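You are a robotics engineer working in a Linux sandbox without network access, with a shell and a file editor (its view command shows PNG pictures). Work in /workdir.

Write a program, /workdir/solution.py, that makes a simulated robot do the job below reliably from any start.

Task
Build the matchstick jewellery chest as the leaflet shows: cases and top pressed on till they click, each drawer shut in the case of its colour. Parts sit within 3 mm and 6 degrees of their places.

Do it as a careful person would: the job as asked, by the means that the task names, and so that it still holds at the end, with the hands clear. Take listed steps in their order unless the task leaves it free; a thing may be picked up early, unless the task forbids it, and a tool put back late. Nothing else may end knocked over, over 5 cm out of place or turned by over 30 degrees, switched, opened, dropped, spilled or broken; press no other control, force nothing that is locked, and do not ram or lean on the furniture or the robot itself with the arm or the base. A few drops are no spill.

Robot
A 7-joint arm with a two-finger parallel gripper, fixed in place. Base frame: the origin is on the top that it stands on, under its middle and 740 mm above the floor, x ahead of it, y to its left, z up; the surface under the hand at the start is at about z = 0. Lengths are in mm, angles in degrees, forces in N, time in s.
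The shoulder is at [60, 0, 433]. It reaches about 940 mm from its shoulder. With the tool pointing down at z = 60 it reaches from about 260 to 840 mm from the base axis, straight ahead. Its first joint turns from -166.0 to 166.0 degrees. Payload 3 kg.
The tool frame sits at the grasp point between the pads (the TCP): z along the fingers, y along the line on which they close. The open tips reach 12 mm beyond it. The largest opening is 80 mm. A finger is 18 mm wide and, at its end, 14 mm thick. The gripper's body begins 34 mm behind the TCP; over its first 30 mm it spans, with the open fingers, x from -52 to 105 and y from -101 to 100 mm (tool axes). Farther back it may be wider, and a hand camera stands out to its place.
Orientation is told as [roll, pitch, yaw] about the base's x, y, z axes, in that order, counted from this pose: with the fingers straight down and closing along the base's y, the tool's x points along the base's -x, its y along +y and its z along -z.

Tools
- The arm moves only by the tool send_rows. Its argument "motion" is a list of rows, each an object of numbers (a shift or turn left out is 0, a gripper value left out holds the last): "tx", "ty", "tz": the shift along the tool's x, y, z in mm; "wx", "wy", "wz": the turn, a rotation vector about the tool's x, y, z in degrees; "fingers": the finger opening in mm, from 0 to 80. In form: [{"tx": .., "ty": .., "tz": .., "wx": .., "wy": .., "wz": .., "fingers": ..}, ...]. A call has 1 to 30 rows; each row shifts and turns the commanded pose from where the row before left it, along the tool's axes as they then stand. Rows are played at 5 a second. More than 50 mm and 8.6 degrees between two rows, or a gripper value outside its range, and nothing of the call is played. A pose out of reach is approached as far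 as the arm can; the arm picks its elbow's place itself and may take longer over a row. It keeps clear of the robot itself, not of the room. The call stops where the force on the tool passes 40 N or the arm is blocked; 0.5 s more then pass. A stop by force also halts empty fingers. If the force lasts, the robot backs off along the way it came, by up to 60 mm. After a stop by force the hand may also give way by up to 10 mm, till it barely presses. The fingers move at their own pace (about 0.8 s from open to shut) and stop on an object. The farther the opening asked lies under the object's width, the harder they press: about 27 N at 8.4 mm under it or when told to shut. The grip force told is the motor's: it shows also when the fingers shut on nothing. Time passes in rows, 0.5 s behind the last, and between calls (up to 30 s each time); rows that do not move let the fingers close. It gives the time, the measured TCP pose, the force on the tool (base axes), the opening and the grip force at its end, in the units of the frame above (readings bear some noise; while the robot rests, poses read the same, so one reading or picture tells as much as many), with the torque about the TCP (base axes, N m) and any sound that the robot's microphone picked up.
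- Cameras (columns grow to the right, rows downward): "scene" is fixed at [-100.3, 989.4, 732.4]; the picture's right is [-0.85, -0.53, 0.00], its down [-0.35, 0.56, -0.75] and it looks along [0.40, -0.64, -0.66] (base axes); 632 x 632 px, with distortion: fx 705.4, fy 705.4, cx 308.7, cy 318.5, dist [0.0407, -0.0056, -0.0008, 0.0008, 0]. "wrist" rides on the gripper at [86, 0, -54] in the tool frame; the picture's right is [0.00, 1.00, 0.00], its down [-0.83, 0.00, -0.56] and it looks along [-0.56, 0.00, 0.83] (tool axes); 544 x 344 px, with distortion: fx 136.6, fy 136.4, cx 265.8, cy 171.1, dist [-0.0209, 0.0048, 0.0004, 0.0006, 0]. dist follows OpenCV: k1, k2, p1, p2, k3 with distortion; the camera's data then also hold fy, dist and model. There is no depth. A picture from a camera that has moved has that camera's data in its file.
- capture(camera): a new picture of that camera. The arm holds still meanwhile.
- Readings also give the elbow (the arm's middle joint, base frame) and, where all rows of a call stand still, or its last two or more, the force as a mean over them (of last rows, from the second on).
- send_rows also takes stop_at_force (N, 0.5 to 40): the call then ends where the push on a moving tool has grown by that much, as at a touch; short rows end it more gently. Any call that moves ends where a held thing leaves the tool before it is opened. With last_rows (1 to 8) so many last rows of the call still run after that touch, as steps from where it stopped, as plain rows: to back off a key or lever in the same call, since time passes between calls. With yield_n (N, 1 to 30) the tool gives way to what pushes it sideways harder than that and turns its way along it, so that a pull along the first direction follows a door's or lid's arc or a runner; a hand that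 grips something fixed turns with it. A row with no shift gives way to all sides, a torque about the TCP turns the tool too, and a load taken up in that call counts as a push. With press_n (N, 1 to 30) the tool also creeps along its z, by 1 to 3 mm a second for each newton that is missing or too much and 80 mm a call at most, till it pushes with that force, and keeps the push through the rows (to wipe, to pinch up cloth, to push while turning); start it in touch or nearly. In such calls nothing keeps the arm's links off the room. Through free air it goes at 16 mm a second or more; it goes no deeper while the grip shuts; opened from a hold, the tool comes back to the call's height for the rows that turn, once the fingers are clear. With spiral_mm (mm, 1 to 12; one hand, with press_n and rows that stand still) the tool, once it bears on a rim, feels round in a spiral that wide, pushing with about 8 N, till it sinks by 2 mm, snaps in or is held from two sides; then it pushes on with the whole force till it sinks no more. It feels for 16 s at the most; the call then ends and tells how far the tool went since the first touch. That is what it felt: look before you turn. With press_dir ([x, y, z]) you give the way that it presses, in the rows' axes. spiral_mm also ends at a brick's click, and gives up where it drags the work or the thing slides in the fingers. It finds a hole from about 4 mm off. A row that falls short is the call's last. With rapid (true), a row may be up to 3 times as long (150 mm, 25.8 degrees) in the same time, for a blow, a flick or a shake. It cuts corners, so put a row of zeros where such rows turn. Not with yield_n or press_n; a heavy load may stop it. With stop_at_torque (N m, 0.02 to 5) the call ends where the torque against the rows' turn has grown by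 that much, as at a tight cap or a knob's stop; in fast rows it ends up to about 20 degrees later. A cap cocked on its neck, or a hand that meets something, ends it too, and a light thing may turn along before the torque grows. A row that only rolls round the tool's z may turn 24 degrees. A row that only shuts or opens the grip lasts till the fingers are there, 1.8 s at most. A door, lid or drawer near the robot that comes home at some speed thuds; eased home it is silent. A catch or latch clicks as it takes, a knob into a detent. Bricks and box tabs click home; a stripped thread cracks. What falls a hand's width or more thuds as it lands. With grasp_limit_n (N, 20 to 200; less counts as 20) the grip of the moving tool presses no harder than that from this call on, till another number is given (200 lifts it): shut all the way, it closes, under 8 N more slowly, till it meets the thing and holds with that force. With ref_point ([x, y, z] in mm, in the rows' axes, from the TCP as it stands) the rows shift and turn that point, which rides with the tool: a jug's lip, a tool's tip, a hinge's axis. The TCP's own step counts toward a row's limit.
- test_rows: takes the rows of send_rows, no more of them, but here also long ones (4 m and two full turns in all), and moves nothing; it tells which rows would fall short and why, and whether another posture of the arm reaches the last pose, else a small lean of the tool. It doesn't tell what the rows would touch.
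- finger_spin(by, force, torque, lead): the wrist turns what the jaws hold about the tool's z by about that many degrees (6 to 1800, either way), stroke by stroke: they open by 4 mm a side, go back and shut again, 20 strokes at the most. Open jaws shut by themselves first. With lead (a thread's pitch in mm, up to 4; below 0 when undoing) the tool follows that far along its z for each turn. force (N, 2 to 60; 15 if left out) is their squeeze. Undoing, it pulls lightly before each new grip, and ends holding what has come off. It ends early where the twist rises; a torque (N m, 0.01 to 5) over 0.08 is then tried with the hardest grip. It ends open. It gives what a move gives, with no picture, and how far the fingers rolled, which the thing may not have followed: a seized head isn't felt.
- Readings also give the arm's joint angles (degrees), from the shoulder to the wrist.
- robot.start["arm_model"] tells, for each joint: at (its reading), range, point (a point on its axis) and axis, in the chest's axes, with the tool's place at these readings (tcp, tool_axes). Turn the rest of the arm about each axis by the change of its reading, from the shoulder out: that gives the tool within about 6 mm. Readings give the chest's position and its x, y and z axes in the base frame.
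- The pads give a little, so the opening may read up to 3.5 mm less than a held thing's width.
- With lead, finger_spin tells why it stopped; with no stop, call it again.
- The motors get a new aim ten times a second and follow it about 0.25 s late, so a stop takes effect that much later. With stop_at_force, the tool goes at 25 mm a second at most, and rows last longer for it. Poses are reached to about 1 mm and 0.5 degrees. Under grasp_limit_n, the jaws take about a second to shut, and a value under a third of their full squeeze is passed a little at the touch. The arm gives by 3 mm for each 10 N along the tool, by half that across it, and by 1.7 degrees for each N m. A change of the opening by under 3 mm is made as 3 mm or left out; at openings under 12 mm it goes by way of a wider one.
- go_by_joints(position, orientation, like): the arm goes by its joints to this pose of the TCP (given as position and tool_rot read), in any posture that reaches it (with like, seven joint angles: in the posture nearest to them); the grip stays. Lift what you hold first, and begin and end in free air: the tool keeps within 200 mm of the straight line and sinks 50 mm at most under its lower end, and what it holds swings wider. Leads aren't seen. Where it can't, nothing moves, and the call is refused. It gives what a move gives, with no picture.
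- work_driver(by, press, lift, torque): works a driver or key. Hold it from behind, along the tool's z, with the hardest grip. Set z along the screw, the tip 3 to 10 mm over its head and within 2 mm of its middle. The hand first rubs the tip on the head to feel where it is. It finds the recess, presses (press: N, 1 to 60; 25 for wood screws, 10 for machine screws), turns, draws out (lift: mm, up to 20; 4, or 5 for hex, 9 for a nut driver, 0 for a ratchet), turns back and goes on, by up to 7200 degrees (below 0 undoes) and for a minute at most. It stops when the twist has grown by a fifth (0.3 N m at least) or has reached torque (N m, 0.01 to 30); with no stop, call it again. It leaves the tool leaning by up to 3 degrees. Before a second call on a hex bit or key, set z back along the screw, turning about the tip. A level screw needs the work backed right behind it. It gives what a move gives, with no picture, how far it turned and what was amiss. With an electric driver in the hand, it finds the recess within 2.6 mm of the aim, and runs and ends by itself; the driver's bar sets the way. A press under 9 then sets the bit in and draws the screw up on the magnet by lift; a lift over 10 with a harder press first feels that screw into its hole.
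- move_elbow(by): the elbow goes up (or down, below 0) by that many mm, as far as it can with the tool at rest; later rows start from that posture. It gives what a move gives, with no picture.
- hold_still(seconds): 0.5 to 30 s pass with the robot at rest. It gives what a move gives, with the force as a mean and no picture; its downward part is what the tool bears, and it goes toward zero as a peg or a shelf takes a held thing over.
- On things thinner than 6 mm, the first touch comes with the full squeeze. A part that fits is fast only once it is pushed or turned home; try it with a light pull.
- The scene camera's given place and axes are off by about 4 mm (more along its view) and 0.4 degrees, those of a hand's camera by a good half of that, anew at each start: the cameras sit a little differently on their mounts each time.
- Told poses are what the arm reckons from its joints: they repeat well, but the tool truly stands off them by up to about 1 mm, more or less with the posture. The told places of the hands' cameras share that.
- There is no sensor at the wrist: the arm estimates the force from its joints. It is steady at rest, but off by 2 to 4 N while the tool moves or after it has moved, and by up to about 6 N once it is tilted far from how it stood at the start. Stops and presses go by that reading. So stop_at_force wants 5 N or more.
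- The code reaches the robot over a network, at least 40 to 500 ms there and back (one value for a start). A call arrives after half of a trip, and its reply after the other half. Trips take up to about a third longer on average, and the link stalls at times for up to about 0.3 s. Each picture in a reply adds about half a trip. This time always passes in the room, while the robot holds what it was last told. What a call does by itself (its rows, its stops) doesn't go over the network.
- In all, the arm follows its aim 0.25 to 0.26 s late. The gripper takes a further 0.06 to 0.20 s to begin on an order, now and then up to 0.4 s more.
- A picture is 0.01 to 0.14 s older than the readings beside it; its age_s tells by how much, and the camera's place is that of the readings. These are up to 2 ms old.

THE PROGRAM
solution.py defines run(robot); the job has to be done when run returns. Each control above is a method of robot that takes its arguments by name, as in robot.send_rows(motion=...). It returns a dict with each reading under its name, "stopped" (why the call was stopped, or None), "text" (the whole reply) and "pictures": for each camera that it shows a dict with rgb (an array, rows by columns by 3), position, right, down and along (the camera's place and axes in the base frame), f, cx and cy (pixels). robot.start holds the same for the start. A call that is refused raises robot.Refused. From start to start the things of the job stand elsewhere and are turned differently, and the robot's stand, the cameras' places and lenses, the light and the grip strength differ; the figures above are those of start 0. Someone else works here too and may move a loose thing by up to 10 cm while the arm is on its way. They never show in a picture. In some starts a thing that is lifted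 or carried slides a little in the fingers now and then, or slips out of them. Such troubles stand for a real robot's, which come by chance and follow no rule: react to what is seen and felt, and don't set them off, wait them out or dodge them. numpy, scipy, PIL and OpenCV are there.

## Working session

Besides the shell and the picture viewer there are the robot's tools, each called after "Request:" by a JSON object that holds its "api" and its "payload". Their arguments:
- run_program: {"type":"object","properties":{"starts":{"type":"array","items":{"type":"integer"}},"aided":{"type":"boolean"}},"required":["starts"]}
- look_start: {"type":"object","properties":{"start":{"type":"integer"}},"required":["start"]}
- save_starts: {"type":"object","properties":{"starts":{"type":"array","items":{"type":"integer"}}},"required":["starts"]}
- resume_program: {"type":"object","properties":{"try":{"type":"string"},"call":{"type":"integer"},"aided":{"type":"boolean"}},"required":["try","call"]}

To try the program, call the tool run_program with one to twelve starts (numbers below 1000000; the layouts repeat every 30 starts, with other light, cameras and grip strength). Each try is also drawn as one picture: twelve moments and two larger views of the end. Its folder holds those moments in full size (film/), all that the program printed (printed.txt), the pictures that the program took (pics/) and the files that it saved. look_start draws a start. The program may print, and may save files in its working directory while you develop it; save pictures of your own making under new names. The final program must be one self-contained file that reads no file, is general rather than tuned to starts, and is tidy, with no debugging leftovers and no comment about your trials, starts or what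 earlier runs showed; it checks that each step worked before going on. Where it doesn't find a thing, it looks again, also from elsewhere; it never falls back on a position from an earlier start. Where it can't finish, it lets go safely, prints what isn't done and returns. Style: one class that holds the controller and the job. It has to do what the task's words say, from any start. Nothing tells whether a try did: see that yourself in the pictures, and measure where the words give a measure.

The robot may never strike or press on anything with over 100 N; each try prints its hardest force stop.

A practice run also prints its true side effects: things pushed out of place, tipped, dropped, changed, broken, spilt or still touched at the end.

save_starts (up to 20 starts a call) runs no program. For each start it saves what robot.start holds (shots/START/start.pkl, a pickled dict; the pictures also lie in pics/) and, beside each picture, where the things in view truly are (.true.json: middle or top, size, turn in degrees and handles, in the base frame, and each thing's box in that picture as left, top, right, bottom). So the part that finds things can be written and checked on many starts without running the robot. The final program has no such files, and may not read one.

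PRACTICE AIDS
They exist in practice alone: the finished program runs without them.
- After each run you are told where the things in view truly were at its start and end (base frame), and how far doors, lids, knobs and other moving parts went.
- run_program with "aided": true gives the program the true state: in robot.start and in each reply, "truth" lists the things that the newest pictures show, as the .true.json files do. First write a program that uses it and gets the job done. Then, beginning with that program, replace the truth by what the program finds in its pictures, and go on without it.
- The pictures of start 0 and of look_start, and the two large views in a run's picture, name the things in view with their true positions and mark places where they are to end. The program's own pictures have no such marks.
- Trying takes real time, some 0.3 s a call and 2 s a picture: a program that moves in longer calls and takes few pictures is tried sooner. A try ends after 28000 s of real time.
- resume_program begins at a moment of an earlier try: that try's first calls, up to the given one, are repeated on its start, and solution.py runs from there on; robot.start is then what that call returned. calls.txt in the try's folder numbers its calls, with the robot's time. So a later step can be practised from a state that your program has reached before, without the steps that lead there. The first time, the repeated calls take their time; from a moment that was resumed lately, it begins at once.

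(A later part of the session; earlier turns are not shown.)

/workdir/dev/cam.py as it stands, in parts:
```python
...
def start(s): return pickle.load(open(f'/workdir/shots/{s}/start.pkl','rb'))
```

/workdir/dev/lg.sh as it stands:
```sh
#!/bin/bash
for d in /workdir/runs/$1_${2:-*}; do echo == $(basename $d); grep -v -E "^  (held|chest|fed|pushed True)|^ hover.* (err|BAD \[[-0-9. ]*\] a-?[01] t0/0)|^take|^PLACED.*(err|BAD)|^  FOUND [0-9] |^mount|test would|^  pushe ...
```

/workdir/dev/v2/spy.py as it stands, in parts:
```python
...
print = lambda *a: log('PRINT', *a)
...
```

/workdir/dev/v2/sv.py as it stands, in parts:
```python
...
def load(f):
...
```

```bash
cd /workdir/dev/v2; cat geo.py vis.py models.py dims.json
```

```text
import contextlib
import itertools

import cv2
import numpy as np
from numpy.linalg import inv, norm
from scipy.sparse import csr_matrix
from scipy.sparse.csgraph import dijkstra
from scipy.spatial import cKDTree
from scipy.spatial.transform import Rotation


def frame(position=(0, 0, 0), yaw=0, pitch=0, roll=0):
    pose = np.eye(4)
    pose[:3, :3] = Rotation.from_euler('xyz', [roll, pitch, yaw], degrees=True).as_matrix()
    pose[:3, 3] = position
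    return pose


DOWN = np.diag([-1.0, 1.0, -1.0, 1.0])


def tool(position, yaw=0, pitch=0, roll=0):
    return frame(position, yaw, pitch, roll) @ DOWN


def shifted(pose, by):
    pose = pose.copy()
    pose[:3, 3] += by
    return pose


def heading(pose):
    return np.degrees(np.arctan2(-pose[0, 1], pose[1, 1]))


def turn_between(a, b):
    return Rotation.from_matrix(a[:3, :3].T @ b[:3, :3]).as_rotvec(degrees=True)


def blend(a, b, shares):
    poses = np.tile(np.eye(4), (len(shares), 1, 1))
    poses[:, :3, 3] = a[:3, 3] + np.outer(shares, b[:3, 3] - a[:3, 3])
    turns = Rotation.from_rotvec(np.outer(shares, turn_between(a, b)), degrees=True)
    poses[:, :3, :3] = a[:3, :3] @ turns.as_matrix()
    return poses


def rows_through(poses):
    rows = []
    for a, b in zip(poses, poses[1:]):
        values = [*(a[:3, :3].T @ (b[:3, 3] - a[:3, 3])), *turn_between(a, b)]
        rows.append(dict(zip(('tx', 'ty', 'tz', 'wx', 'wy', 'wz'), map(float, values))))
    return rows


def box(x, y, z, pose=np.eye(4)):
    spans = np.array([x, y, z], float)
    return pose @ frame(spans.mean(1)), np.abs(spans[:, 1] - spans[:, 0]) / 2


def gaps(poses_a, halves_a, poses_b, halves_b):
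    """Clearances between two broadcast sets of boxes, by their separating axes."""
    turn_a = np.swapaxes(poses_a[..., :3, :3], -1, -2)
    turn = turn_a @ poses_b[..., :3, :3]
    size = np.abs(turn)
    shift = (turn_a @ (poses_b[..., :3, 3] - poses_a[..., :3, 3])[..., None])[..., 0]
    faces_a = np.abs(shift) - halves_a - (size * halves_b[..., None, :]).sum(-1)
    faces_b = np.abs((turn * shift[..., None]).sum(-2)) - halves_b - (size * halves_a[..., None]).sum(-2)
    i, j = [1, 2, 0], [2, 0, 1]
    edges = (np.abs(shift[..., j, None] * turn[..., i, :] - shift[..., i, None] * turn[..., j, :])
             - halves_a[..., i, None] * size[..., j, :] - halves_a[..., j, None] * size[..., i, :]
             - halves_b[..., None, i] * size[..., j] - halves_b[..., None, j] * size[..., i])
    edges = np.where(size < 0.999, edges / np.sqrt(np.maximum(1 - turn ** 2, 1e-6)), -np.inf)
    return np.maximum(np.maximum(faces_a.max(-1), faces_b.max(-1)), edges.max((-1, -2)))


from geo import *
from scipy.ndimage import map_coordinates

COLOURS = ('red', 'green', 'blue', 'yellow')
TINTS = {'room': (170, 170, 170), 'hand': (150, 150, 150), 'mat': (55, 58, 62), 'glass': (45, 47, 50),
         'wood': (179, 122, 66), 'sticks': (114, 80, 44), 'pale': (175, 132, 78), 'brown': (95, 55, 31), 'dark': (28, 19, 11),
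         'felt': (60, 15, 12), 'red': (120, 25, 16), 'green': (30, 70, 24), 'blue': (24, 36, 95), 'yellow': (160, 122, 25)}
STUFF = {name: k for k, name in enumerate(TINTS)}
PAINT = np.array(list(TINTS.values()), float)


def moved(pose, points):
    return points @ pose[:3, :3].T + pose[:3, 3]


def prism(stuff, bottom, top):
    after = np.roll(bottom, -1, 0)
    axis = np.cross(bottom[1] - bottom[0], bottom[2] - bottom[1])
    normals = np.r_[np.cross(after - bottom, top - bottom), [-axis, axis]]
    normals /= norm(normals, axis=1, keepdims=True)
    offsets = (normals * np.r_[bottom, bottom[:1], top[:1]]).sum(1)
    edges = np.stack([np.r_[bottom, top, bottom], np.r_[after, np.roll(top, -1, 0), top]], 1)
    return np.c_[normals, offsets], edges, STUFF[stuff]


def block(stuff, x, y, z):
    (x0, x1), (y0, y1), z = (np.sort(s) if np.ndim(s) else (-s, s) for s in (x, y, z))
    return prism(stuff, *(np.array([(x0, y0, h), (x1, y0, h), (x1, y1, h), (x0, y1, h)], float) for h in z))


def turned(stuff, radii, z, pose=np.eye(4), sides=16):
    angles = np.arange(sides) * 2 * np.pi / sides
    return prism(stuff, *(moved(pose, np.c_[r * np.cos(angles), r * np.sin(angles), np.full(sides, h)])
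                          for r, h in zip(radii, z)))


def shape(*solids):
    planes, edges, stuffs = zip(*solids)
    counts = [len(p) for p in planes]
    edges = np.concatenate(edges)
    middle = (edges.min((0, 1)) + edges.max((0, 1))) / 2
    return {'planes': np.concatenate(planes), 'firsts': np.cumsum([0] + counts[:-1]), 'edges': edges,
            'solid': np.repeat(np.arange(len(counts)), counts), 'stuff': np.array(stuffs),
            'solids': solids, 'middle': middle, 'radius': norm(edges - middle, axis=2).max()}


def cast(bodies, origin, rays):
    """Depth, stuff, normal and body that each unit ray meets first."""
    depth, normal = np.full(len(rays), np.inf), np.zeros((len(rays), 3))
    stuff, body = np.zeros(len(rays), int), np.full(len(rays), -1)
    for k, (model, pose) in enumerate(bodies):
        middle = moved(pose, model['middle']) - origin
        near = np.flatnonzero(middle @ middle - np.maximum(rays @ middle, 0) ** 2 < model['radius'] ** 2)
        if not len(near):
            continue
        normals = model['planes'][:, :3] @ pose[:3, :3].T
        slope = rays[near] @ normals.T + 1e-12
        reach = (model['planes'][:, 3] - normals @ (origin - pose[:3, 3])) / slope
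        entries = np.where(slope < 0, reach, -np.inf)
        enter = np.maximum.reduceat(entries, model['firsts'], 1)
        leave = np.minimum.reduceat(np.where(slope > 0, reach, np.inf), model['firsts'], 1)
        enter[(enter > leave) | (enter < 0)] = np.inf
        first = enter.min(1) < depth[near] - 1e-6
        near, solid = near[first], enter[first].argmin(1)
        face = np.where(model['solid'] == solid[:, None], entries[first], -np.inf).argmax(1)
        depth[near], normal[near], stuff[near], body[near] = enter[first].min(1), normals[face], model['stuff'][solid], k
    return depth, stuff, normal, body


def develop(shot):
    lens = np.array([[shot['f'], 0, shot['cx']], [0, shot['fy'], shot['cy']], [0, 0, 1]])
    maps = cv2.initUndistortRectifyMap(lens, np.array(shot['dist']), None, lens, shot['rgb'].shape[1::-1], cv2.CV_32FC1)
    place = np.eye(4)
    place[:3, :3] = Rotation.from_matrix(np.array([shot['right'], shot['down'], shot['along']]).T).as_matrix()
    place[:3, 3] = shot['position']
    rgb = cv2.remap(shot['rgb'].astype(np.float32), *maps, cv2.INTER_CUBIC, borderMode=cv2.BORDER_REPLICATE)
    rgb = np.maximum(rgb, 0)
    return {'rgb': rgb, 'likeness': likeness(rgb), 'lens': lens, 'place': place, 'hand': place}


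def project(view, points):
    seen = moved(inv(view['place']), points) @ view['lens'].T
    return seen[..., :2] / np.maximum(seen[..., 2:], 1)


def rays_of(view, pixels):
    rays = np.c_[pixels, np.ones(len(pixels))] @ inv(view['lens']).T @ view['place'][:3, :3].T
    return rays / norm(rays, axis=1, keepdims=True)


def within(view, pixels, margin=0):
    return ((pixels >= margin) & (pixels <= np.array(view['rgb'].shape[1::-1]) - 1 - margin)).all(-1)


def outline(view, model, pose, others):
    """Points on the visible edges of a body, the directions across them, their runs and the stuffs on both sides."""
    ends, origin = moved(pose, model['edges']), view['place'][:3, 3]
    counts = np.clip(np.rint(norm(np.diff(project(view, ends), axis=1)[:, 0], axis=1) / 1.5), 1, 240).astype(int)
    edge = np.repeat(np.arange(len(ends)), counts)
    share = (np.arange(len(edge)) - (np.cumsum(counts) - counts)[edge] + 0.5) / counts[edge]
    tangents = (ends[:, 1] - ends[:, 0])[edge]
    points = ends[edge, 0] + share[:, None] * tangents
    across, distance = unit(np.cross(tangents, points - origin)), norm(points - origin, axis=1)
    met = cast([(model, pose)] + others, origin, unit(np.r_[points - 0.04 * across, points + 0.04 * across] - origin))
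    depth, stuff, normal, body = (a.reshape(2, len(edge), *a.shape[1:]) for a in met)
    keep = (((np.abs(depth - distance) < 0.6) & (body == 0)).any(0) & (depth > distance - 0.6).all(0)
            & ((stuff[0] != stuff[1]) | ((normal[0] * normal[1]).sum(1) < 0.7) | (depth.max(0) > distance + 6))
            & (stuff != STUFF['hand']).all(0) & within(view, project(view, points), 3))
    marks = np.c_[edge, (share * np.ceil(counts / 8)[edge]).astype(int), stuff.T][keep]
    marks, run = np.unique(marks, axis=0, return_inverse=True)
    return points[keep], across[keep], run.ravel(), marks[:, 2:], edge[keep], share[keep]


def unit(vectors):
    return vectors / (norm(vectors, axis=-1, keepdims=True) + 1e-9)


def steps_seen(view, model, pose, others, reach):
    """For each run of edge points: the offsets (pixels) and strengths of the colour steps that the picture shows near it."""
    points, across, run, stuffs, edge, share = outline(view, model, pose, others)
    if not len(run):
        return None
    pixels = project(view, points)
    way = (project(view, points + 0.1 * across) - pixels) / 0.1
    offsets = np.arange(-reach - 1.25, reach + 1.3, 0.5)
    spots = (pixels[:, None] + offsets[:, None] * unit(way)[:, None]).astype(np.float32)
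    counts = np.bincount(run)
    mean = csr_matrix((1 / counts[run], (run, np.arange(len(run)))))
    profile = (mean @ cv2.remap(view['rgb'], spots, None, cv2.INTER_CUBIC).reshape(len(run), -1)).reshape(len(counts), -1, 3)
    change = profile[:, 3:] - profile[:, :-3]
    level = norm(profile[:, 3:] + profile[:, :-3], axis=2) / 2
    expected = unit(np.array([PAINT[stuffs[:, 1]] * shade - PAINT[stuffs[:, 0]] for shade in (0.55, 1, 1.8)]))
    step = np.maximum(np.einsum('rkc,src->srk', change, expected).max(0), 1e-3)
    before, here, after = step[:, :-2], step[:, 1:-1], step[:, 2:]
    peak = (here > before) & (here >= after)
    offsets = offsets[2:-3] + 0.25 + 0.25 * (after - before) / np.maximum(2 * here - before - after, 1e-6) * peak
    contrast = here * (here / (norm(change, axis=2)[:, 1:-1] + 1e-2)) / (8 + 0.15 * level[:, 1:-1] + 12 / np.sqrt(counts)[:, None])
    return {'offsets': offsets, 'strengths': peak * contrast ** 2 / (1 + contrast ** 2), 'weights': np.minimum(counts / 8, 1),
            'rates': mean @ (np.c_[across, np.cross(points, across)] * norm(way, axis=1, keepdims=True)),
            'mean': mean, 'edge': edge, 'share': share, 'n3': across * norm(way, axis=1, keepdims=True), 'points': points, 'stuffs': stuffs, 'run': run}


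def levers(about):
    """The twist in the base frame that each shift (mm) and turn (degree) in the given frame makes."""
    turn = about[:3, :3] * np.radians(1)
    return np.block([[about[:3, :3], np.cross(about[:3, 3], turn.T).T], [np.zeros((3, 3)), turn]])


def twist(values):
    pose = frame(values[:3])
    pose[:3, :3] = Rotation.from_rotvec(values[3:], degrees=True).as_matrix()
    return pose


def pull(seen, expected, width):
    """Each run's likeliest offset near the expected one, and its weight."""
    likely = seen['strengths'] * np.exp(-0.5 * ((seen['offsets'] - expected[:, None]) / width) ** 2)
    best = likely.argmax(1)[:, None]
    return np.take_along_axis(seen['offsets'], best, 1)[:, 0], likely.max(1) * seen['weights']


def refine(views, model, pose, about, spread, prior, reaches=(3, 2), mount=(0,) * 6):
    """Fits pose to the pictures. It may shift and turn in the frame about by spread, counted from prior."""
    scales = np.r_[spread, mount]
    start = inv(about) @ pose @ inv(prior) @ about
    state = np.r_[start[:3, 3], turn_between(np.eye(4), start), np.zeros(6)]
    for reach in reaches:
        here = about @ twist(state[:6])
        pose, found = here @ inv(about) @ prior, []
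        for view in views:
            view = {**view, 'place': view['hand'] @ twist(state[6:]) @ inv(view['hand']) @ view['place']}
            seen = steps_seen(view, model, pose, view['others'], reach)
            if seen:
                seen['rates'] = seen['rates'] @ np.c_[levers(here), -levers(view['hand'])]
                found.append(seen)
        if not found:
            return {'pose': pose, 'score': 0, 'support': 0, 'mount': np.eye(4), 'doubt': np.array(spread), 'runs': 0}
        seen = {key: np.concatenate([s[key] for s in found]) for key in ('offsets', 'strengths', 'weights', 'rates')}
        rates, change = seen['rates'] * scales, np.zeros(12)
        for width in np.linspace(reach / 2, reach / 3, 5):
            offsets, weights = pull(seen, rates @ change, width)
            normal = rates.T @ (rates * weights[:, None]) * GAIN + np.eye(12)
            change = np.linalg.solve(normal, rates.T @ (weights * offsets) * GAIN - state / np.maximum(scales, 1e-3) * (scales > 0))
        state = state + change * scales
    total = seen['weights'].sum()
    return {'pose': about @ twist(state[:6]) @ inv(about) @ prior, 'score': weights.sum() - BASE * total, 'support': weights.sum() / total,
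            'mount': twist(state[6:]), 'doubt': (np.sqrt(np.diag(inv(normal))) * scales)[:6], 'runs': total}


GAIN, BASE = 2., 0.15


def search(view, model, pose, about, spread, reach, tries=6, draw=np.random.default_rng(0)):
    """The best fit among the likeliest poses within reach (pixels) of pose."""
    seeds = [pose]
    seen = steps_seen(view, model, pose, view['others'], reach)
    if seen:
        rates = seen['rates'] @ levers(about)
        changes = draw.uniform(-1, 1, (6000, 6)) * spread * draw.uniform(0.3, 2, (6000, 1))
        grid = np.arange(-reach - 3, reach + 3.1, 0.5)
        table = np.stack([pull(seen, np.full(len(rates), offset), 1.2)[1] for offset in grid], 1)
        offsets = changes @ rates.T
        scores = table[np.arange(len(rates)), np.clip(np.rint(2 * (offsets - grid[0])), 0, len(grid) - 1).astype(int)].sum(1)
        for _ in range(tries):
            best = scores.argmax()
            seeds.append(about @ twist(changes[best]) @ inv(about) @ pose)
            scores[np.sqrt(((offsets - offsets[best]) ** 2).mean(1)) < 1.8] = -1
    return max((refine([view], model, seed, about, spread, pose, (4, 3, 2)) for seed in seeds), key=score)


def chroma(rgb):
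    logs = np.log(rgb + 8)
    return logs[..., 0] - logs[..., 1] + 1j * (logs[..., 2] - logs[..., 1])


def likeness(rgb):
    """How much each pixel looks like each stuff, from 0 to 1."""
    rgb = cv2.GaussianBlur(rgb, (0, 0), 0.6)
    colour = chroma(rgb)
    plain = colour[np.abs(colour) < 0.25]
    colour = colour - np.median(plain.real) - 1j * np.median(plain.imag)
    grey = np.exp(-0.5 * (np.abs(colour) / 0.16) ** 2)
    maps = []
    for name, tint in zip(TINTS, chroma(PAINT)):
        width = {'green': 0.5, 'blue': 0.6, 'red': 0.33, 'felt': 0.4, 'yellow': 0.17}.get(name, 0.24)
        hue = np.exp(-0.5 * (np.angle(colour * np.conj(tint)) / width) ** 2)
        maps.append(grey if abs(tint) < 0.2 else hue * (1 - grey))
    bright = np.log(rgb.mean(2) + 8)
    dark = np.clip(0.1 + np.percentile(bright, 15) - bright, 0, 0.7) / 0.7
    maps[STUFF['dark']] = np.maximum(dark, 0.15 * (1 - grey))
    maps[STUFF['sticks']] *= 1 - 0.6 * dark
    return np.array(maps, np.float32)


def sprite(model, way):
    """Points on and around a body as seen from a direction, with their stuffs and weights."""
    if way not in model.setdefault('sprites', {}):
        toward = unit(np.array(way, float))
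        side = unit(np.cross(toward, (0.01, 0.02, 1)))
        axes = np.array([side, np.cross(toward, side)])
        flat = (model['edges'][:, 0] - model['middle']) @ axes.T
        grid = np.mgrid[-1:1:60j, -1:1:60j].reshape(2, -1).T * (np.abs(flat).max(0) * 1.25 + 5)
        origin = model['middle'] + 8 * model['radius'] * toward
        rays = unit(model['middle'] + grid @ axes - origin)
        depth, stuff, _, body = cast([(model, np.eye(4))], origin, rays)
        points = origin + rays * np.where(body < 0, 8 * model['radius'], depth)[:, None]
        gap = cKDTree(grid[body == 0]).query(grid)[0]
        stuff[(body < 0) & ((gap < 2) | (gap > 7))] = -1
        kinds, counts = np.unique(stuff[stuff >= 0], return_counts=True)
        counts = (1.6 * np.sqrt(counts)).astype(int)
        shuffled = np.random.default_rng(0).permutation(len(stuff))
        chosen = np.concatenate([shuffled[stuff[shuffled] == kind][:count] for kind, count in zip(kinds, counts)])
        weights = counts * np.where(kinds >= STUFF['red'], 2.5, 1)
        model['sprites'][way] = points[chosen], stuff[chosen], counts, weights / weights.sum()
    return model['sprites'][way]


def resemblance(view, model, poses):
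    ways = np.einsum('ni,nij->nj', view['place'][:3, 3] - poses[:, :3, 3] - poses[:, :3, :3] @ model['middle'], poses[:, :3, :3])
    ways = np.rint(4 * unit(ways)).astype(int)
    codes = ways @ (100, 10, 1)
    cameras = (view['lens'] @ inv(view['place'])[:3] @ poses).astype(np.float32)
    scores = np.zeros(len(poses))
    height, width = view['rgb'].shape[:2]
    for code in np.unique(codes):
        group = np.flatnonzero(codes == code)
        points, stuff, counts, weights = sprite(model, tuple(ways[group[0]]))
        x, y, z = np.moveaxis(cameras[group] @ np.c_[points, np.ones(len(points))].T.astype(np.float32), 1, 0)
        z = np.maximum(z, 1)
        x, y = np.clip(x / z + 0.5, 0, width - 1).astype(int), np.clip(y / z + 0.5, 0, height - 1).astype(int)
        means = np.add.reduceat(view['likeness'][stuff, y, x], np.cumsum(counts) - counts, 1) / counts
        scores[group] = np.exp(np.log(0.1 + 0.9 * means) @ weights)
    return scores


def vividness(view, model, pose):
    """How strongly the picture shows the colour of a small, plain body where it would lie."""
    points = moved(pose, model['middle'] + 0.7 * (model['edges'][:, 0] - model['middle']))
    colours = chroma(cv2.remap(view['rgb'], project(view, points)[None].astype(np.float32), None, cv2.INTER_LINEAR))
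    return (colours * np.conj(chroma(PAINT[model['stuff'][0]]))).real.mean()


def hunt(view, model, seeds, jitter, count, draw=np.random.default_rng(0)):
    """The poses, slid and turned on the level from the seeds, at which the picture looks most like the body."""
    if not len(seeds):
        return []
    scores = resemblance(view, model, seeds)
    best = []
    while len(best) < 3 * count and scores.max() > 0:
        best.append(seeds[scores.argmax()])
        scores[(norm(seeds[:, :3, 3] - best[-1][:3, 3], axis=1) < 4 * jitter)
               & ((seeds[:, :3, :3] * best[-1][:3, :3]).sum((1, 2)) > 2.6)] = 0
    best = np.array(best)
    for share in (1, 0.6, 0.3):
        changes = draw.normal(0, share, (60, 3)) * (jitter, jitter, 6)
        changes[0] = 0
        trials = np.repeat(best[:, None], 60, 1)
        trials[..., :3, :3] = Rotation.from_euler('z', changes[:, 2:], degrees=True).as_matrix() @ trials[..., :3, :3]
        trials[..., :2, 3] += changes[:, :2]
        scores = resemblance(view, model, trials.reshape(-1, 4, 4)).reshape(len(best), 60)
        best = trials[np.arange(len(best)), scores.argmax(1)]
    scores = scores.max(1)
    return [best[k] for k in np.argsort(-scores)[:count] if scores[k] > 0.45]


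def score(fit):
    return fit['score']


def spread_over(places, rests, turn):
    """Every resting pose at every place and every heading."""
    turned_rests = np.array([frame(yaw=yaw) @ rest for rest in rests for yaw in range(0, 360, turn)])
    poses = np.repeat(turned_rests[None], len(places), 0)
    poses[..., :3, 3] += places[:, None]
    return poses.reshape(-1, 4, 4)


def joined(*bodies):
    solids = []
    for model, pose in bodies:
        for planes, edges, stuff in model['solids']:
            normals = planes[:, :3] @ pose[:3, :3].T
            solids.append((np.c_[normals, planes[:, 3] + normals @ pose[:3, 3]], moved(pose, edges), stuff))
    return shape(*solids)


def among(view, others, hiding=()):
    """The view, with the pixels that the bodies in hiding account for made neutral."""
    mask = np.zeros(view['rgb'].shape[:2], np.uint8)
    for model, pose in hiding:
        for _, edges, _ in model['solids']:
            corners = np.clip(project(view, moved(pose, edges[:, 0])), -5000, 5000)
            cv2.fillConvexPoly(mask, cv2.convexHull(np.rint(corners).astype(np.int32)), 1)
    return {**view, 'others': others, 'likeness': np.where(mask, np.float32(0.3), view['likeness']),
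            'colourful': np.where(mask, 0, 1 - view['likeness'][0])}


def colourful(view, places, size):
    """Those places at which the picture shows something with colour that is not accounted for."""
    pixels = project(view, places)
    inside = within(view, pixels, 4)
    x, y = pixels[inside].astype(int).T
    return places[inside][cv2.blur(view['colourful'], (size, size))[y, x] > 0.2]
from vis import *
D = dict(
 c_x=29., c_y=29., c_px=29., c_pf=29., c_py=29., c_pz0=27.3, c_pz1=30., c_t=24., c_tz=34., c_oy=24., c_oz0=7., c_oz1=27.2,
 d_y=23., d_b=26., d_f=-23., d_iy=20.3, d_ib=23.3, d_if=-20.3, d_z=19., d_fl=3., d_hf=-26.3, d_hz0=15.5, d_hz1=19., d_ff=-26., d_kr=5.7, d_kx0=30.5, d_kx1=39.5, d_kz=9.5,
 t_x=29., t_y=42., t_hx=29.2, t_hy=42.2, t_hz0=10.8, t_hz1=13.9, t_px=26., t_py=39., t_pz=14., t_s0=16., t_s1=23., t_sy=29., t_gx=-12., t_gy=27., t_gr=2.5, t_gz=25.,
 f_x=45., f_y=52., f_hx=45.2, f_hy=52.2, f_hz0=10.8, f_hz1=13.9, f_px=42., f_py=49., f_pz=14., f_t=24., f_tz=18.,
 k_x0=46.5, k_x1=56.5, k_xl=28., k_y0=53.5, k_y1=63.5, k_yl=26., k_z=10.,
 m_x=3., m_bz=65., m_y=28., m_hz0=62.5, m_hz1=66., m_gy=21., m_gz0=17., m_gz1=52., h_x=9., h_y=36., h_z=10.,
 o_r=8.5, o_z0=11., o_r1=8.5, o_r2=2.7, o_z1=35.,
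 b_0=-120., b_1=180., b_y=340.)
def build(D):
    class d: pass
    d.__dict__; [setattr(d, k, v) for k, v in D.items()]
    M = {}
    for c in COLOURS:
        M[c + ' case'] = shape(block('sticks', d.c_x, d.c_y, (0, d.c_pz0)), block('dark', (-d.c_x - .02, -20), d.c_oy, (d.c_oz0, d.c_pz0)),
                               block(c, d.c_x, d.c_y, (d.c_pz0, d.c_pz1)), block('wood', d.c_t, d.c_t, (d.c_pz1, d.c_tz)))
        M[c + ' drawer'] = shape(block('felt', (d.d_if, d.d_ib), d.d_iy, (0, d.d_fl)),
                                 *(block('pale', (d.d_f, d.d_b), (s * d.d_iy, s * d.d_y), (0, d.d_z)) for s in (-1, 1)),
                                 block('pale', (d.d_ib, d.d_b), d.d_iy, (0, d.d_z)), block('pale', (d.d_f, d.d_if), d.d_iy, (0, d.d_z)),
                                 block('sticks', (d.d_hf, d.d_f), d.d_y, (0, d.d_hz1 - 3)), block(c, (d.d_hf, d.d_f), d.d_y, (d.d_hz1 - 3, d.d_hz1)),
                                 turned(c, (d.d_kr, d.d_kr), (d.d_kx0, d.d_kx1), frame((0, 0, d.d_kz), pitch=-90), 12))
    M['top'] = shape(block('sticks', d.t_x, d.t_y, (0, d.t_hz0)), block('red', d.t_x, d.t_y, (d.t_hz0, d.t_hz1)), block('brown', d.t_px, d.t_py, (10, d.t_hz1 + .02)),
                     block('dark', (d.t_s0, d.t_s1), d.t_sy, (10, d.t_hz1 + .04)),
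                     *(turned('wood', (d.t_gr, d.t_gr), (10, d.t_gz), frame((d.t_gx, s * d.t_gy, 0)), 8) for s in (-1, 1)))
    M['foot'] = shape(block('sticks', d.f_x, d.f_y, (0, d.f_hz0)), block('red', d.f_x, d.f_y, (d.f_hz0, d.f_hz1)), block('brown', d.f_px, d.f_py, (10, d.f_hz1 + .02)),
                      block('wood', d.f_t, d.f_t, (10, d.f_tz)))
    M['cleats'] = shape(*(block('wood', (s * d.k_x0, s * d.k_x1), d.k_xl, (0, d.k_z)) for s in (-1, 1)),
                        *(block('wood', d.k_yl, (s * d.k_y0, s * d.k_y1), (0, d.k_z)) for s in (-1, 1)))
    M['mirror'] = shape(block('wood', (0, d.m_x), d.m_y, (0, d.m_bz)), block('wood', (-d.m_x, 0), d.m_y, (0, d.m_hz0)), block('red', (-d.m_x, -0.5), d.m_y, (d.m_hz0, d.m_hz1)),
                        block('glass', (-d.m_x - .02, 0), d.m_gy, (d.m_gz0, d.m_gz1)))
    M['holder'] = shape(block('wood', d.h_x, d.h_y, (0, d.h_z)))
    M['left cone'] = M['right cone'] = shape(turned('wood', (d.o_r, d.o_r), (0, d.o_z0)), turned('wood', (d.o_r, d.o_r2), (d.o_z0, d.o_z1)))
    M['board'] = shape(block('mat', (d.b_0, d.b_1), d.b_y, (-.02, 0)), block('sticks', (d.b_0, d.b_1), d.b_y, (-19, -.02)))
    M['nest'] = joined((M['cleats'], np.eye(4)), (M['foot'], np.eye(4)))
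    M['bench'] = joined((M['nest'], np.eye(4)), (M['board'], np.eye(4)))
    return M
def hand(opening):
    S = [block('hand', (-60, 19), 104, (-100, -33))]
    for s in (-1, 1):
        def ring(y0, y1, z):
            y0, y1 = sorted((s * (opening / 2 + y0), s * (opening / 2 + y1)))
            return np.array([(-9.5, y0, z), (9.5, y0, z), (9.5, y1, z), (-9.5, y1, z)], float)
        S += [prism('hand', ring(0, 15, -4), ring(0, 15, 12.5)), prism('hand', ring(14, 27, -18), ring(6, 15, -4)),
              prism('hand', ring(10, 27, -34), ring(10, 27, -18))]
    return shape(*S)
{"c_x": 28.768420007677822, "c_y": 28.996386769986575, "c_px": 28.823452033563665, "c_pf": 28.856195718794215, "c_py": 28.906948959500923, "c_pz0": 26.697659362477594, "c_pz1": 29.892527005467073, "c_t": 23.53601221295963, "c_tz": 32.781132696365106, "c_oy": 23.74985570211109, "c_oz0": 7.651575034458233, "c_oz1": 27.130831420685368, "d_y": 23.284593343230203, "d_b": 26.783571139732516, "d_f": -23.997013348047314, "d_iy": 21.084770111646726, "d_ib": 23.632625908840478, "d_if": -21.67010401427547, "d_z": 18.66224061503234, "d_fl": 4.04510113495007, "d_hf": -26.607276115870054, "d_hz0": 17.184618205484334, "d_hz1": 18.50000000767042, "d_ff": -26.181212348633437, "d_kr": 5.656729292188192, "d_kx0": 31.055890714648957, "d_kx1": 39.29624287116139, "d_kz": 9.930197257531134, "t_x": 28.78572198441844, "t_y": 41.90791182468594, "t_hx": 28.7515304134927, "t_hy": 41.64151823781638, "t_hz0": 10.139902973611923, "t_hz1": 14.58483709582617, "t_px": 26.08728059764142, "t_py": 39.78129515400101, "t_pz": 14.0, "t_s0": 16.597444731260367, "t_s1": 23.041825757190118, "t_sy": 28.592391904979355, "t_gx": -11.146045587690312, "t_gy": 27.07513247770441, "t_gr": 2.578642043612285, "t_gz": 24.272105360888435, "f_x": 44.76172064878713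, "f_y": 52.054961293511745, "f_hx": 45.331755817908856, "f_hy": 51.811592859272274, "f_hz0": 9.99999987781181, "f_hz1": 13.381627689100823, "f_px": 42.31324322373702, "f_py": 49.59233512014664, "f_pz": 14.0, "f_t": 23.59610459298979, "f_tz": 16.450144422796456, "k_x0": 45.47819597878642, "k_x1": 56.89342088978125, "k_xl": 30.6907767307, "k_y0": 52.2293739743626, "k_y1": 64.0897438431383, "k_yl": 26.934595893934365, "k_z": 8.935095889675932, "m_x": 2.99999998382376, "m_bz": 61.30080114390736, "m_y": 27.79548643270483, "m_hz0": 62.23173260040896, "m_hz1": 64.95439775855452, "m_gy": 21.853527204159963, "m_gz0": 20.391838225643742, "m_gz1": 51.933923032450764, "h_x": 9.484806635513337, "h_y": 33.210083566820195, "h_z": 8.951365932520721, "o_r": 8.73528176618402, "o_z0": 10.136232596909522, "o_r1": 8.72612032437606, "o_r2": 2.5310757948432103, "o_z1": 33.606586262458194, "b_0": -119.34515361568641, "b_1": 179.12296669102602, "b_y": 339.1446254781707, "s_case": 29.98965927690163, "s_0": 14.21107403228668, "m_hx": -0.5, "s_dx": -2.5, "s_dz": 7.2, "s_mx": 19.8, "s_mz": 7.6}
```

```bash
cd /workdir; for s in 1 11 15 36; do echo == $s; awk '/^take mirror/,/^PLACED mirror/' runs/031_start$s/log.txt | cut -c1-140; done
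```

```text
== 1
take mirror [ 0.  0. 42.] [-0.1 15.   0.  93.1] #401 t584
 hover 59 mirror 1.11/0.53 err [-0.2 -0.4 -0. ] a-0 t0/0
  SLID 60 [ 0.5  0.1 -0.6  2.4] 15.4/0.39 18.7/0.44 err [-0.3  0.5 -0.5] a0 t2/0
  chest 60 [ 0.2  0.6 -0.3 -0.8] 33.4/0.37 33.9/0.37 
  held 61 [-0.   0.1 -0.1  0.1] 18.0/0.43 19.0/0.45 19.4/0.45 err [-0.3  0.1 -0.7] a-0 t0/2
  chest 61 [ 0.1  0.4 -0.3 -0.4] 37.5/0.39 38.6/0.39 
  pushed False [0.3 0.2 7.1] 9N
  held 62 [ 0.   0.  -0.   0.1] 18.2/0.43 19.3/0.45 19.1/0.45 err [-0.6 -0.1 -0.8] a-1 t0/2
  chest 62 [-0.2  0.5 -0.3 -0.4] 31.4/0.34 32.9/0.35 
  pushed False [1.1 0.1 7. ] 8N
  held 63 [ 0.   0.  -0.   0.1] 17.1/0.41 17.9/0.43 17.9/0.43 BAD [-0.3 -0.2 -1. ] a-0 t0/3
  chest 63 [ 0.4  0.5 -0.3 -0.5] 31.2/0.37 33.9/0.37 
  pushed False [0.6 0.2 7. ] 7N
  held 64 [-0.  -0.   0.   0.1] 16.3/0.40 17.3/0.42 17.0/0.41 BAD [-0.7  0.6 -0.6] a-1 t0/3
  chest 64 [ 0.2  0.7 -0.3 -0.6] 31.5/0.35 32.4/0.35 
  pushed False [ 0.  -0.2  7. ] 8N
  held 65 [-0.   0.  -0.   0.1] 15.9/0.40 17.0/0.41 16.7/0.41 BAD [-0.6  0.1 -0.7] a-1 t0/3
  chest 65 [ 0.1  0.5 -0.3 -0.4] 32.8/0.36 35.6/0.37 
  pushed False [1.1 1.1 7. ] 12N
  held 66 [ 0. -0. -0.  0.] 16.1/0.40 17.3/0.42 16.7/0.41 BAD [-0.3  0.4 -1.4] a-1 t0/3
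  chest 66 [ 0.3  0.6 -0.3 -0.3] 37.0/0.39 38.2/0.40 
  pushed False [ 1.2 -0.3  6.8] 11N
  SLID 67 [ 1.  -0.2 -0.  -2.1] 15.2/0.38 16.1/0.41 16.8/0.41 err [ 0.9  0.  -1.2] a-0 t2/3
  chest 67 [ 0.5  0.4 -0.2 -0.4] 30.0/0.34 31.3/0.35 
  held 68 [-0. -0.  0.  0.] 17.6/0.42 18.1/0.43 err [ 0.5  0.1 -1.2] a-1 t0/0
  chest 68 [ 0.1  0.6 -0.3 -0.4] 26.4/0.31 28.5/0.33 
  pushed False [2.2 0.7 7. ] 7N
  held 69 [-0.1  0.   0.1  0. ] 18.1/0.43 17.9/0.43 err [ 0.7  0.1 -0.9] a-0 t0/1
  chest 69 [ 0.   0.4 -0.3 -0.3] 27.1/0.33 28.4/0.33 
  pushed False [-1.   0.8  7. ] 8N
  held 70 [-0.1  0.   0.1  0.1] 17.8/0.43 18.1/0.43 err [ 1.3  0.1 -1.3] a-1 t0/1
  chest 70 [ 0.1  0.6 -0.3 -0.3] 30.4/0.35 31.5/0.35 
  pushed False [1.2 0.9 6.4] 8N
  held 71 [-0.1 -0.   0.1  0.1] 17.6/0.42 17.9/0.43 err [ 0.5 -0.3 -0.8] a-0 t0/1
  chest 71 [ 0.2  0.6 -0.3 -0.4] 32.2/0.36 33.3/0.37 
  pushed False [-0.  -1.  -0.8] 8N
  pushed False [-0.  -1.  -0.8] 8N
  chest 72 [-0.1  0.5 -0.1 -0.3] 20.3/0.31 20.2/0.30 
PLACED mirror 72 [-0.5 -0.6 -0.2  0.4 -0.2 -0.1] err [ 0.1  0.8 -0.5] a-0 t0/0 #524 t728
== 11
take mirror [ 0.  0. 42.] [ 0.6 15.   0.  89.6] #447 t695
 hover 65 mirror 0.00/0.31 False
  missing 65 ['mirror'] 0s
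  missing 66 ['mirror'] 1s
  missing 67 ['mirror'] 0s
  FOUND 68 mirror [142.   -0.2  -0.    0.    0.    0.1] err [ 0.1  0.5 -1.8] a0 t0/0 0s
take mirror [-0.  0. 42.] [ 0.1 15.   0.  90. ] #466 t722
 hover 69 mirror 0.00/0.32 err [ 0.1  0.5 -1.8] a0 t0/0
  held 70 [0.1 0.  0.  0.3] 14.6/0.37 16.0/0.40 err [ 0.5  0.5 -1.3] a0 t0/0
  LEANS 0.6 70 [-0.8 -0.8 -0.1 -0.4] 7.4/0.20 11.0/0.22 err [-0.6 -0.5 -1.8] a-0 t1/0
  held 71 [ 0.2 -0.  -0.4  0.3] 11.9/0.33 13.5/0.36 err [ 0.2 -0.2 -1.7] a-0 t1/0
  chest 71 [ 0.7 -0.4  0.  -0.3] 10.6/0.22 13.0/0.23 
  pushed False [ 0.3 -0.1  6.8] 8N
  held 72 [0.2 0.  0.  0.1] 14.1/0.37 14.6/0.37 err [ 0.3  0.2 -2.2] a-0 t0/0
  chest 72 [ 0.4 -0.5  0.  -0.5] 9.2/0.21 9.6/0.21 
  pushed False [ 0.2  0.4 -0.6] 9N
  pushed False [ 0.2  0.4 -0.6] 9N
  chest 73 [ 0.8 -0.7  0.1 -0.5] 3.8/0.19 3.4/0.18 
PLACED mirror 73 [-0.3  0.1 -0.  -0.2 -0.9  0.2] err [ 0.8 -0.5 -1.9] a-0 t0/0 #511 t779
== 15
take mirror [ 0.  0. 42.] [-0.2 15.   0.  86.9] #428 t752
 hover 61 mirror 1.12/0.54 err [0.2 0.1 0. ] a-0 t0/0
  SLID 62 [ -0.7  -0.  -16.2  -0.3] 4.4/0.22 22.7/0.62 27.7/0.66 err [ 0.1 -0.   0.9] a-0 t0/0
  chest 62 [ 0.2 -0.6 -0.2 -0.2] 28.3/0.36 31.8/0.38 
  held 63 [ 0.1 -0.  -0.2  0. ] 23.0/0.62 27.9/0.66 err [-0.2  0.2  1.1] a-0 t0/0
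  chest 63 [ 0.1 -0.5 -0.2 -0.1] 28.3/0.37 33.1/0.40 
  pushed False [0.4 0.6 7.7] 8N
  held 64 [ 0. -0.  0.  0.] 21.9/0.60 21.9/0.60 err [0.4 0.2 1. ] a-0 t0/0
  chest 64 [ 0.4 -0.3 -0.2 -0.3] 30.8/0.38 36.3/0.42 
  pushed False [-0.1  0.4  0.7] 8N
  pushed False [-0.1  0.4  0.7] 8N
  chest 65 [ 0.  -0.4  0.  -0.3] 25.5/0.36 27.6/0.37 
PLACED mirror 65 [-0.3  0.2 -0.1 -0.1 -0.5 -0.2] err [ 0.1 -0.2 -0.4] a-0 t0/0 #475 t826
== 36
take mirror [-0.  0. 42.] [ 0.1 15.   0.  90. ] #424 t631
 hover 61 mirror 1.04/0.48 err [0.  0.3 1.1] a0 t0/0
  held 62 [ 0.5 -0.   0.2  0.3] 21.6/0.49 21.6/0.49 err [0.6 0.5 1.3] a0 t0/0
  chest 62 [ 0.2  0.1 -0.1 -0.2] 27.8/0.41 29.9/0.36 
  held 63 [ 0.2 -0.  -0.  -0.2] 19.0/0.45 19.4/0.46 err [0.3 0.7 1.8] a-0 t0/0
  chest 63 [ 0.2 -0.1 -0.  -0.2] 33.2/0.37 33.7/0.37 
  pushed False [ 0.6  0.3 -0.4] 10N
  pushed False [ 0.6  0.3 -0.4] 10N
  chest 64 [ 0.6 -0.1  0.1 -0.2] 21.2/0.36 22.8/0.34 
PLACED mirror 64 [-0.4 -0.2  0.1 -0.1 -0.4  0.2] err [1.5 0.9 1.2] a-0 t0/0 #459 t679
```

```bash
cd /workdir; dev/lg.sh 031 start2 40; python - <<'E'
import pickle,glob,numpy as np
for f in sorted(glob.glob('/workdir/runs/031_start2/snap_*')):
    try: s=pickle.load(open(f,'rb'))
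    except Exception as e: print(f,e); continue
    print(f.split('/')[-1][5:-4], s['call'], s['held'], s['joints'].round().astype(int).tolist())
E
```

```text
== 031_start2
 hover 13 green case 0.00/0.08 False
  FOUND 13 green case [99.6 86.7  0.   0.   0.  -1.7] err [ 0.1 -0.1 -1.1] a0 t0/0 0s
  SLID 23 [ 1.  -0.7  1.   0.7] 33.8/0.58 35.4/0.59 err [ 0.8 -1.1 -1.1] a-1 t2/3
  SLID 31 [ 0.8  0.1 -5.5 -1.4] 5.4/0.21 25.5/0.46 25.4/0.46 err [ 0.6 -0.1 -1.5] a-0 t2/1
  travel False 2.6s [-68.1 150.   41. ] [  46.   51.   -2.  104. -163.  -33.   30.]
PRINT Trying again, as no room to put the yellow drawer down.
  #385 687s send_rows [330.9, 328.1, 71.7] [0.0, 0.3, -1.1] 45.9 ['out of reach, approached as far as the arm can: row 2 (row 2: joint 5, 6 at its end
Traceback (most recent call last):
  File "solution.py", line 1245, in fit_part
    return self.put_in(name) if kind(name) == 'drawer' else self.put_on(name)
           ~~~~~~~~~~~^^^^^^
  File "solution.py", line 1216, in put_in
    self.slide_in(name)
    ~~~~~~~~~~~~~^^^^^^
  File "solution.py", line 1198, in slide_in
    self.fetch(name)
    ~~~~~~~~~~^^^^^^
  File "solution.py", line 1097, in fetch
    self.put_down()
    ~~~~~~~~~~~~~^^
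  File "solution.py", line 1081, in put_down
    raise RuntimeError(f'no room to put the {name} down')
RuntimeError: no room to put the yellow drawer down

During handling of the above exception, another exception occurred:

Traceback (most recent call last):
  File "solution.py", line 1268, in build
    self.fit_part(to_do[0])
    ~~~~~~~~~~~~~^^^^^^^^^^
  File "solution.py", line 1248, in fit_part
    self.recover()
    ~~~~~~~~~~~~^^
  File "solution.py", line 1239, in recover
    self.move(shifted(self.pose, (0, 0, 20)), 5)
    ~~~~~~~~~^^^^^^^^^^^^^^^^^^^^^^^^^^^^^^^^^^^
  File "solution.py", line 612, in move
    return self.follow([blend(self.aim, goal, np.linspace(0, 1, int(np.ceil(count)) + 1))], **options)
           ~~~~~~~~~~~^^^^^^^^^^^^^^^^^^^^^^^^^^^^^^^^^^^^^^^^^^^^^^^^^^^^^^^^^^^^^^^^^^^^^^^^^^^^^^^^
  File "solution.py", line 606, in follow
000_wrist_calibrate 5 None [63, 24, 3, 134, -3, 22, 69]
001_wrist_calibrate 10 None [38, 36, 20, 125, 30, 27, 58]
002_wrist_calibrate 14 None [53, 33, 9, 129, -15, 19, 30]
003_wrist_calibrate 19 None [46, 34, 16, 128, -25, 21, -37]
004_wrist_calibrate 23 None [75, 34, -3, 126, -86, 41, -28]
005_wrist_look_down_on 27 None [40, 15, 11, 150, -11, 15, -29]
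006_wrist_look_down_on 32 None [73, 51, 5, 85, -27, 43, -85]
007_wrist_look_down_on 37 None [49, 25, 15, 132, -16, 24, -103]
008_wrist_look_down_on 42 None [56, 23, -14, 138, -10, 30, -39]
009_wrist_take 48 None [87, 73, -15, 56, 5, 51, 79]
010_wrist_bring 58 red case [73, 36, -9, 130, -20, 11, 86]
011_wrist_line_up 61 red case [75, 40, -10, 128, -21, 9, 88]
012_wrist_see_placed 71 None [76, 35, -11, 130, -21, 11, 88]
013_wrist_take 76 None [60, 58, 5, 83, -7, 39, 68]
014_wrist_take 81 None [55, 50, 5, 100, -7, 31, 66]
015_wrist_bring 90 green case [57, 32, 6, 129, -10, 19, 72]
016_wrist_line_up 95 green case [58, 34, 5, 128, -10, 18, 72]
017_wrist_see_placed 108 None [58, 30, 6, 130, -9, 20, 72]
018_wrist_take 113 None [68, 51, 6, 97, -9, 32, 80]
019_wrist_bring 122 blue case [57, 27, 6, 131, -8, 23, 70]
020_wrist_line_up 126 blue case [59, 30, 5, 130, -9, 20, 72]
021_wrist_see_placed 137 None [58, 26, 6, 131, -8, 23, 71]
022_wrist_take 142 None [74, 74, -5, 54, -18, 40, 84]
023_wrist_bring 152 yellow case [89, 22, -25, 138, -41, 10, 106]
024_wrist_line_up 155 yellow case [90, 26, -25, 136, -41, 11, 107]
025_wrist_see_placed 166 None [94, 21, -28, 138, -36, 14, 102]
026_wrist_take 172 None [34, 35, 4, 135, -16, 10, -37]
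027_wrist_bring 182 top [46, 20, 17, 132, -11, 29, -18]
028_wrist_line_up 187 top [49, 22, 14, 132, -11, 26, -18]
029_wrist_see_placed 202 None [48, 19, 15, 132, -10, 29, -19]
030_wrist_take 207 None [41, 30, 1, 156, 10, -6, 33]
031_wrist_put_down 217 red drawer [85, 52, -9, 99, 14, 30, 67]
032_wrist_take 227 None [97, 59, -8, 92, -67, 60, -35]
033_wrist_bring 237 red drawer [103, 45, -12, 123, -75, 54, -17]
034_wrist_line_up 240 red drawer [102, 46, -13, 122, -77, 52, -17]
035_wrist_feed 246 red drawer [101, 46, -13, 122, -78, 52, -17]
036_wrist_feed 249 red drawer [101, 46, -14, 122, -78, 51, -17]
037_wrist_see_placed 261 None [101, 46, -12, 122, -78, 52, -16]
038_wrist_take 267 None [105, 39, -15, 144, -88, 50, 1]
039_wrist_bring 277 green drawer [104, 40, -13, 126, -75, 54, -19]
040_wrist_line_up 282 green drawer [103, 41, -13, 125, -76, 54, -19]
041_wrist_feed 288 green drawer [103, 42, -14, 124, -77, 55, -18]
042_wrist_feed 291 green drawer [102, 42, -14, 124, -78, 54, -18]
043_wrist_see_placed 303 None [102, 42, -14, 125, -76, 53, -19]
044_wrist_take 309 None [51, 26, 4, 156, 57, 18, -3]
045_wrist_put_down 319 blue drawer [75, 54, -3, 93, 32, 44, 48]
046_wrist_take 330 None [102, 60, -13, 92, -62, 57, -36]
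047_wrist_bring 341 blue drawer [109, 36, -18, 128, -72, 53, -23]
048_wrist_line_up 346 blue drawer [108, 37, -19, 128, -74, 51, -22]
049_wrist_feed 352 blue drawer [107, 37, -19, 128, -75, 50, -22]
050_wrist_feed 355 blue drawer [106, 37, -20, 128, -75, 50, -22]
051_wrist_see_placed 367 None [107, 38, -19, 127, -74, 52, -21]
052_wrist_take 372 None [46, 50, -2, 105, -164, -32, 31]
```

```bash
cd /workdir; python - <<'E'
import pickle,glob
f=sorted(glob.glob('/workdir/shots/*/start.pkl'))[0]
s=pickle.load(open(f,'rb'))
print(s['arm_model'])
E
head -30 runs/031_start2/calls.txt | cut -c1-200
```

```text
{'at': [56.72, 0.01, 0.52, 129.98, -0.03, 49.96, 57.27], 'range': [[-164.0, 164.0], [-99.0, 99.0], [-164.0, 164.0], [6.0, 174.0], [-164.0, 164.0], [-33.0, 179.0], [-209.0, 119.0]], 'point': [[60.0, 0.0, 0.0], [60.0, 0.0, 0.0], [60.0, 0.0, 316.0], [104.7, 69.4, 316.0], [292.6, 361.4, 132.4], [292.6, 361.4, 132.4], [340.2, 435.5, 25.5]], 'axis': [[0.0, 0.0, 1.0], [-0.836, 0.5488, 0.0], [0.0001, 0.0001, 1.0], [-0.8409, 0.5411, 0.0], [0.4146, 0.6443, -0.6427], [-0.8411, 0.5408, -0.0004], [0.0008, 0.0005, -1.0]], 'slides': [False, False, False, False, False, False, False], 'tcp': [340.3, 435.5, -74.5], 'tool_axes': [[-1.0, 0.0001, -0.0008], [0.0001, 1.0, 0.0005], [0.0008, 0.0005, -1.0]]}
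1 0.3 s capture
2 7.2 s test_rows
3 9.9 s send_rows
4 11.3 s hold_still
5 11.7 s capture
6 13.8 s test_rows
7 16.5 s send_rows
8 17.7 s move_elbow
9 19.1 s hold_still
10 19.5 s capture
11 20.1 s test_rows
12 24.1 s send_rows
13 25.5 s hold_still
14 25.9 s capture
15 26.5 s test_rows
16 29.8 s send_rows
17 31.2 s move_elbow
18 32.5 s hold_still
19 32.9 s capture
20 33.6 s test_rows
21 37.7 s send_rows
22 39.1 s hold_still
23 39.4 s capture
24 40.7 s test_rows
25 45.4 s send_rows
26 46.8 s hold_still
27 47.2 s capture
28 48.0 s test_rows
29 52.3 s send_rows
30 53.8 s move_elbow
```

```bash
cd /workdir/dev/v2; export OMP_NUM_THREADS=1; cat mkres.py; python mkres.py 031 2 51; cat res_state.py | cut -c1-300; sed -n 366,374p /workdir/runs/031_start2/calls.txt; grep -n "^take" /workdir/runs/031_start2/log.txt; grep "test" /workdir/runs/031_start*/log.txt | cut -c1-230 | head -20; cat make.py
```

```text
"""mkres.py RUN START K : writes res_state.py with the builder's state at snap K"""
import sys,glob,pickle,base64,zlib
f=sorted(glob.glob('/workdir/runs/%03d_start%s/snap_*.pkl'%(int(sys.argv[1]),sys.argv[2])))[int(sys.argv[3])]
s=pickle.load(open(f,'rb')); call=s.pop('call')
for k in ('cam','truth','tag','nsnap'): s.pop(k,None)
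open('res_state.py','w').write('''
import base64, zlib
STATE = %r
def resumed(robot):
    b = Logged.__new__(Logged); b.__dict__.update(pickle.loads(zlib.decompress(base64.b64decode(STATE))))
    b.robot = Spy(robot); b.random = np.random.default_rng(0); b.robot.n = %d
    return b
'''%(base64.b64encode(zlib.compress(pickle.dumps(s))),call))
print(f,'call',call)
/workdir/runs/031_start2/snap_051_wrist_see_placed.pkl call 367

import base64, zlib
STATE = b'eJyNVn9QFHUUP+B+ChoBUg2lp5OJvzBDEBnjuwrGj0M0tMlMwL27PfZgucW9vRxABkYDxdYp4Is/sgjTBDK0xlErGb6UlUyDOhOCYtahM6UDBIyXw2EC7d7u4TDozb0/bve99/m+/bz3vu9731J5zUyNzCXFMJxTUDRtJaDwOr2AoCh6h9bI4DsIBnKhFltefkFEloFmiIg8G8WacYbBCyAXkMUQBtpiZRmbgYXVkFO4kJBTWYwipBrqZGUw3kcP98B0GK7z0cl18nJIqjiFkS3IJ4RFvqYYWL
def resumed(robot):
    b = Logged.__new__(Logged); b.__dict__.update(pickle.loads(zlib.decompress(base64.b64decode(STATE))))
    b.robot = Spy(robot); b.random = np.random.default_rng(0); b.robot.n = 367
    return b
366 653.5 s hold_still
367 653.9 s capture
368 656.4 s test_rows
369 663.1 s send_rows
370 664.6 s send_rows
371 666.0 s hold_still
372 666.4 s capture
373 668.2 s send_rows
374 671.3 s send_rows
4:take red case [ 0.  0. 21.] [  0.  -10.    0.  124.4] #42 t81
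14:take green case [ 0.  0. 21.] [ -0.   -0.    0.  109.2] #71 t129
17:take green case [ 0.  0. 21.] [ -1.7  -0.    0.  106.5] #76 t137
27:take blue case [-0. -0. 21.] [ -0.1  -0.    0.  119.5] #108 t185
37:take yellow case [-10.   -0.   22.9] [  0.2 -20.    7.  117.5] #137 t230
47:take top [ 0. -0. 15.] [90.1 -0.   0.   4.4] #166 t278
57:take red drawer [-2.  0. 15.] [-0.  -0.   0.  85.2] #202 t334
60:take red drawer [-25.    0.   16.5] [180.  60.   0.  41.] #221 t373
74:take green drawer [-25.    0.   16.5] [180.   60.    0.   39.9] #261 t454
88:take blue drawer [-2.   0.  17.4] [ 0.1 20.   0.  88.3] #303 t531
91:take blue drawer [-25.    0.   16.5] [180.  60.   0.  41.] #323 t575
105:take yellow drawer [-2.  -0.  16.4] [180.  -10.    0.   88.1] #367 t654
/workdir/runs/031_start2/log.txt:  #378 test would fall short: row 1, 2, 3, 4, 5, 6, 7, 8 (row 1: joint 5, 6 at its end (1 is at the shoulder); short by 27.0 mm and 0.0 degrees; another posture o
/workdir/runs/031_start2/log.txt:  #379 test would fall short: row 1, 2, 3, 4, 5, 6, 7, 8, 9 (row 1: joint 5, 6 at its end (1 is at the shoulder); short by 27.0 mm and 1.0 degrees; another postur
/workdir/runs/031_start2/log.txt:  #380 test would fall short: row 2, 3, 4, 5, 6 (row 2: joint 5, 6 at its end (1 is at the shoulder); short by 109.0 mm and 17.0 degrees; another posture of the a
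/workdir/runs/031_start2/log.txt:  #381 test would fall short: row 1, 2, 3, 4, 5, 6, 7, 8, 9, 10, 11 (row 1: joint 5, 6 at its end (1 is at the shoulder); short by 12.0 mm and 8.0 degrees; anothe
/workdir/runs/031_start2/log.txt:  #382 test would fall short: row 1, 2, 3, 5, 6, 7, 8, 9, 10, 11 (row 1: joint 5, 6 at its end (1 is at the shoulder); short by 20.0 mm and 10.0 degrees; another 
/workdir/runs/031_start2/log.txt:  #383 test would fall short: row 2, 3, 4, 5, 6, 7, 8, 9, 10 (row 2: joint 5, 6 at its end (1 is at the shoulder); short by 59.0 mm and 6.0 degrees; another postu
import json,sys,re
geo=open('geo.py').read(); vis=open('vis.py').read().split('\n',2)[2]; mod=open('models.py').read().split('\n',1)[1]
D=json.load(open('dims.json'))
out=geo+vis+'\n\n'+mod+'D.update(%r)\nMODELS = build(D)\n'%{k:round(v,2) for k,v in D.items()}+open('job.py').read()
open('lib.py','w').write(out)
open('/workdir/solution.py','w').write(out+''.join(open(f).read() for f in sys.argv[1:]))
```

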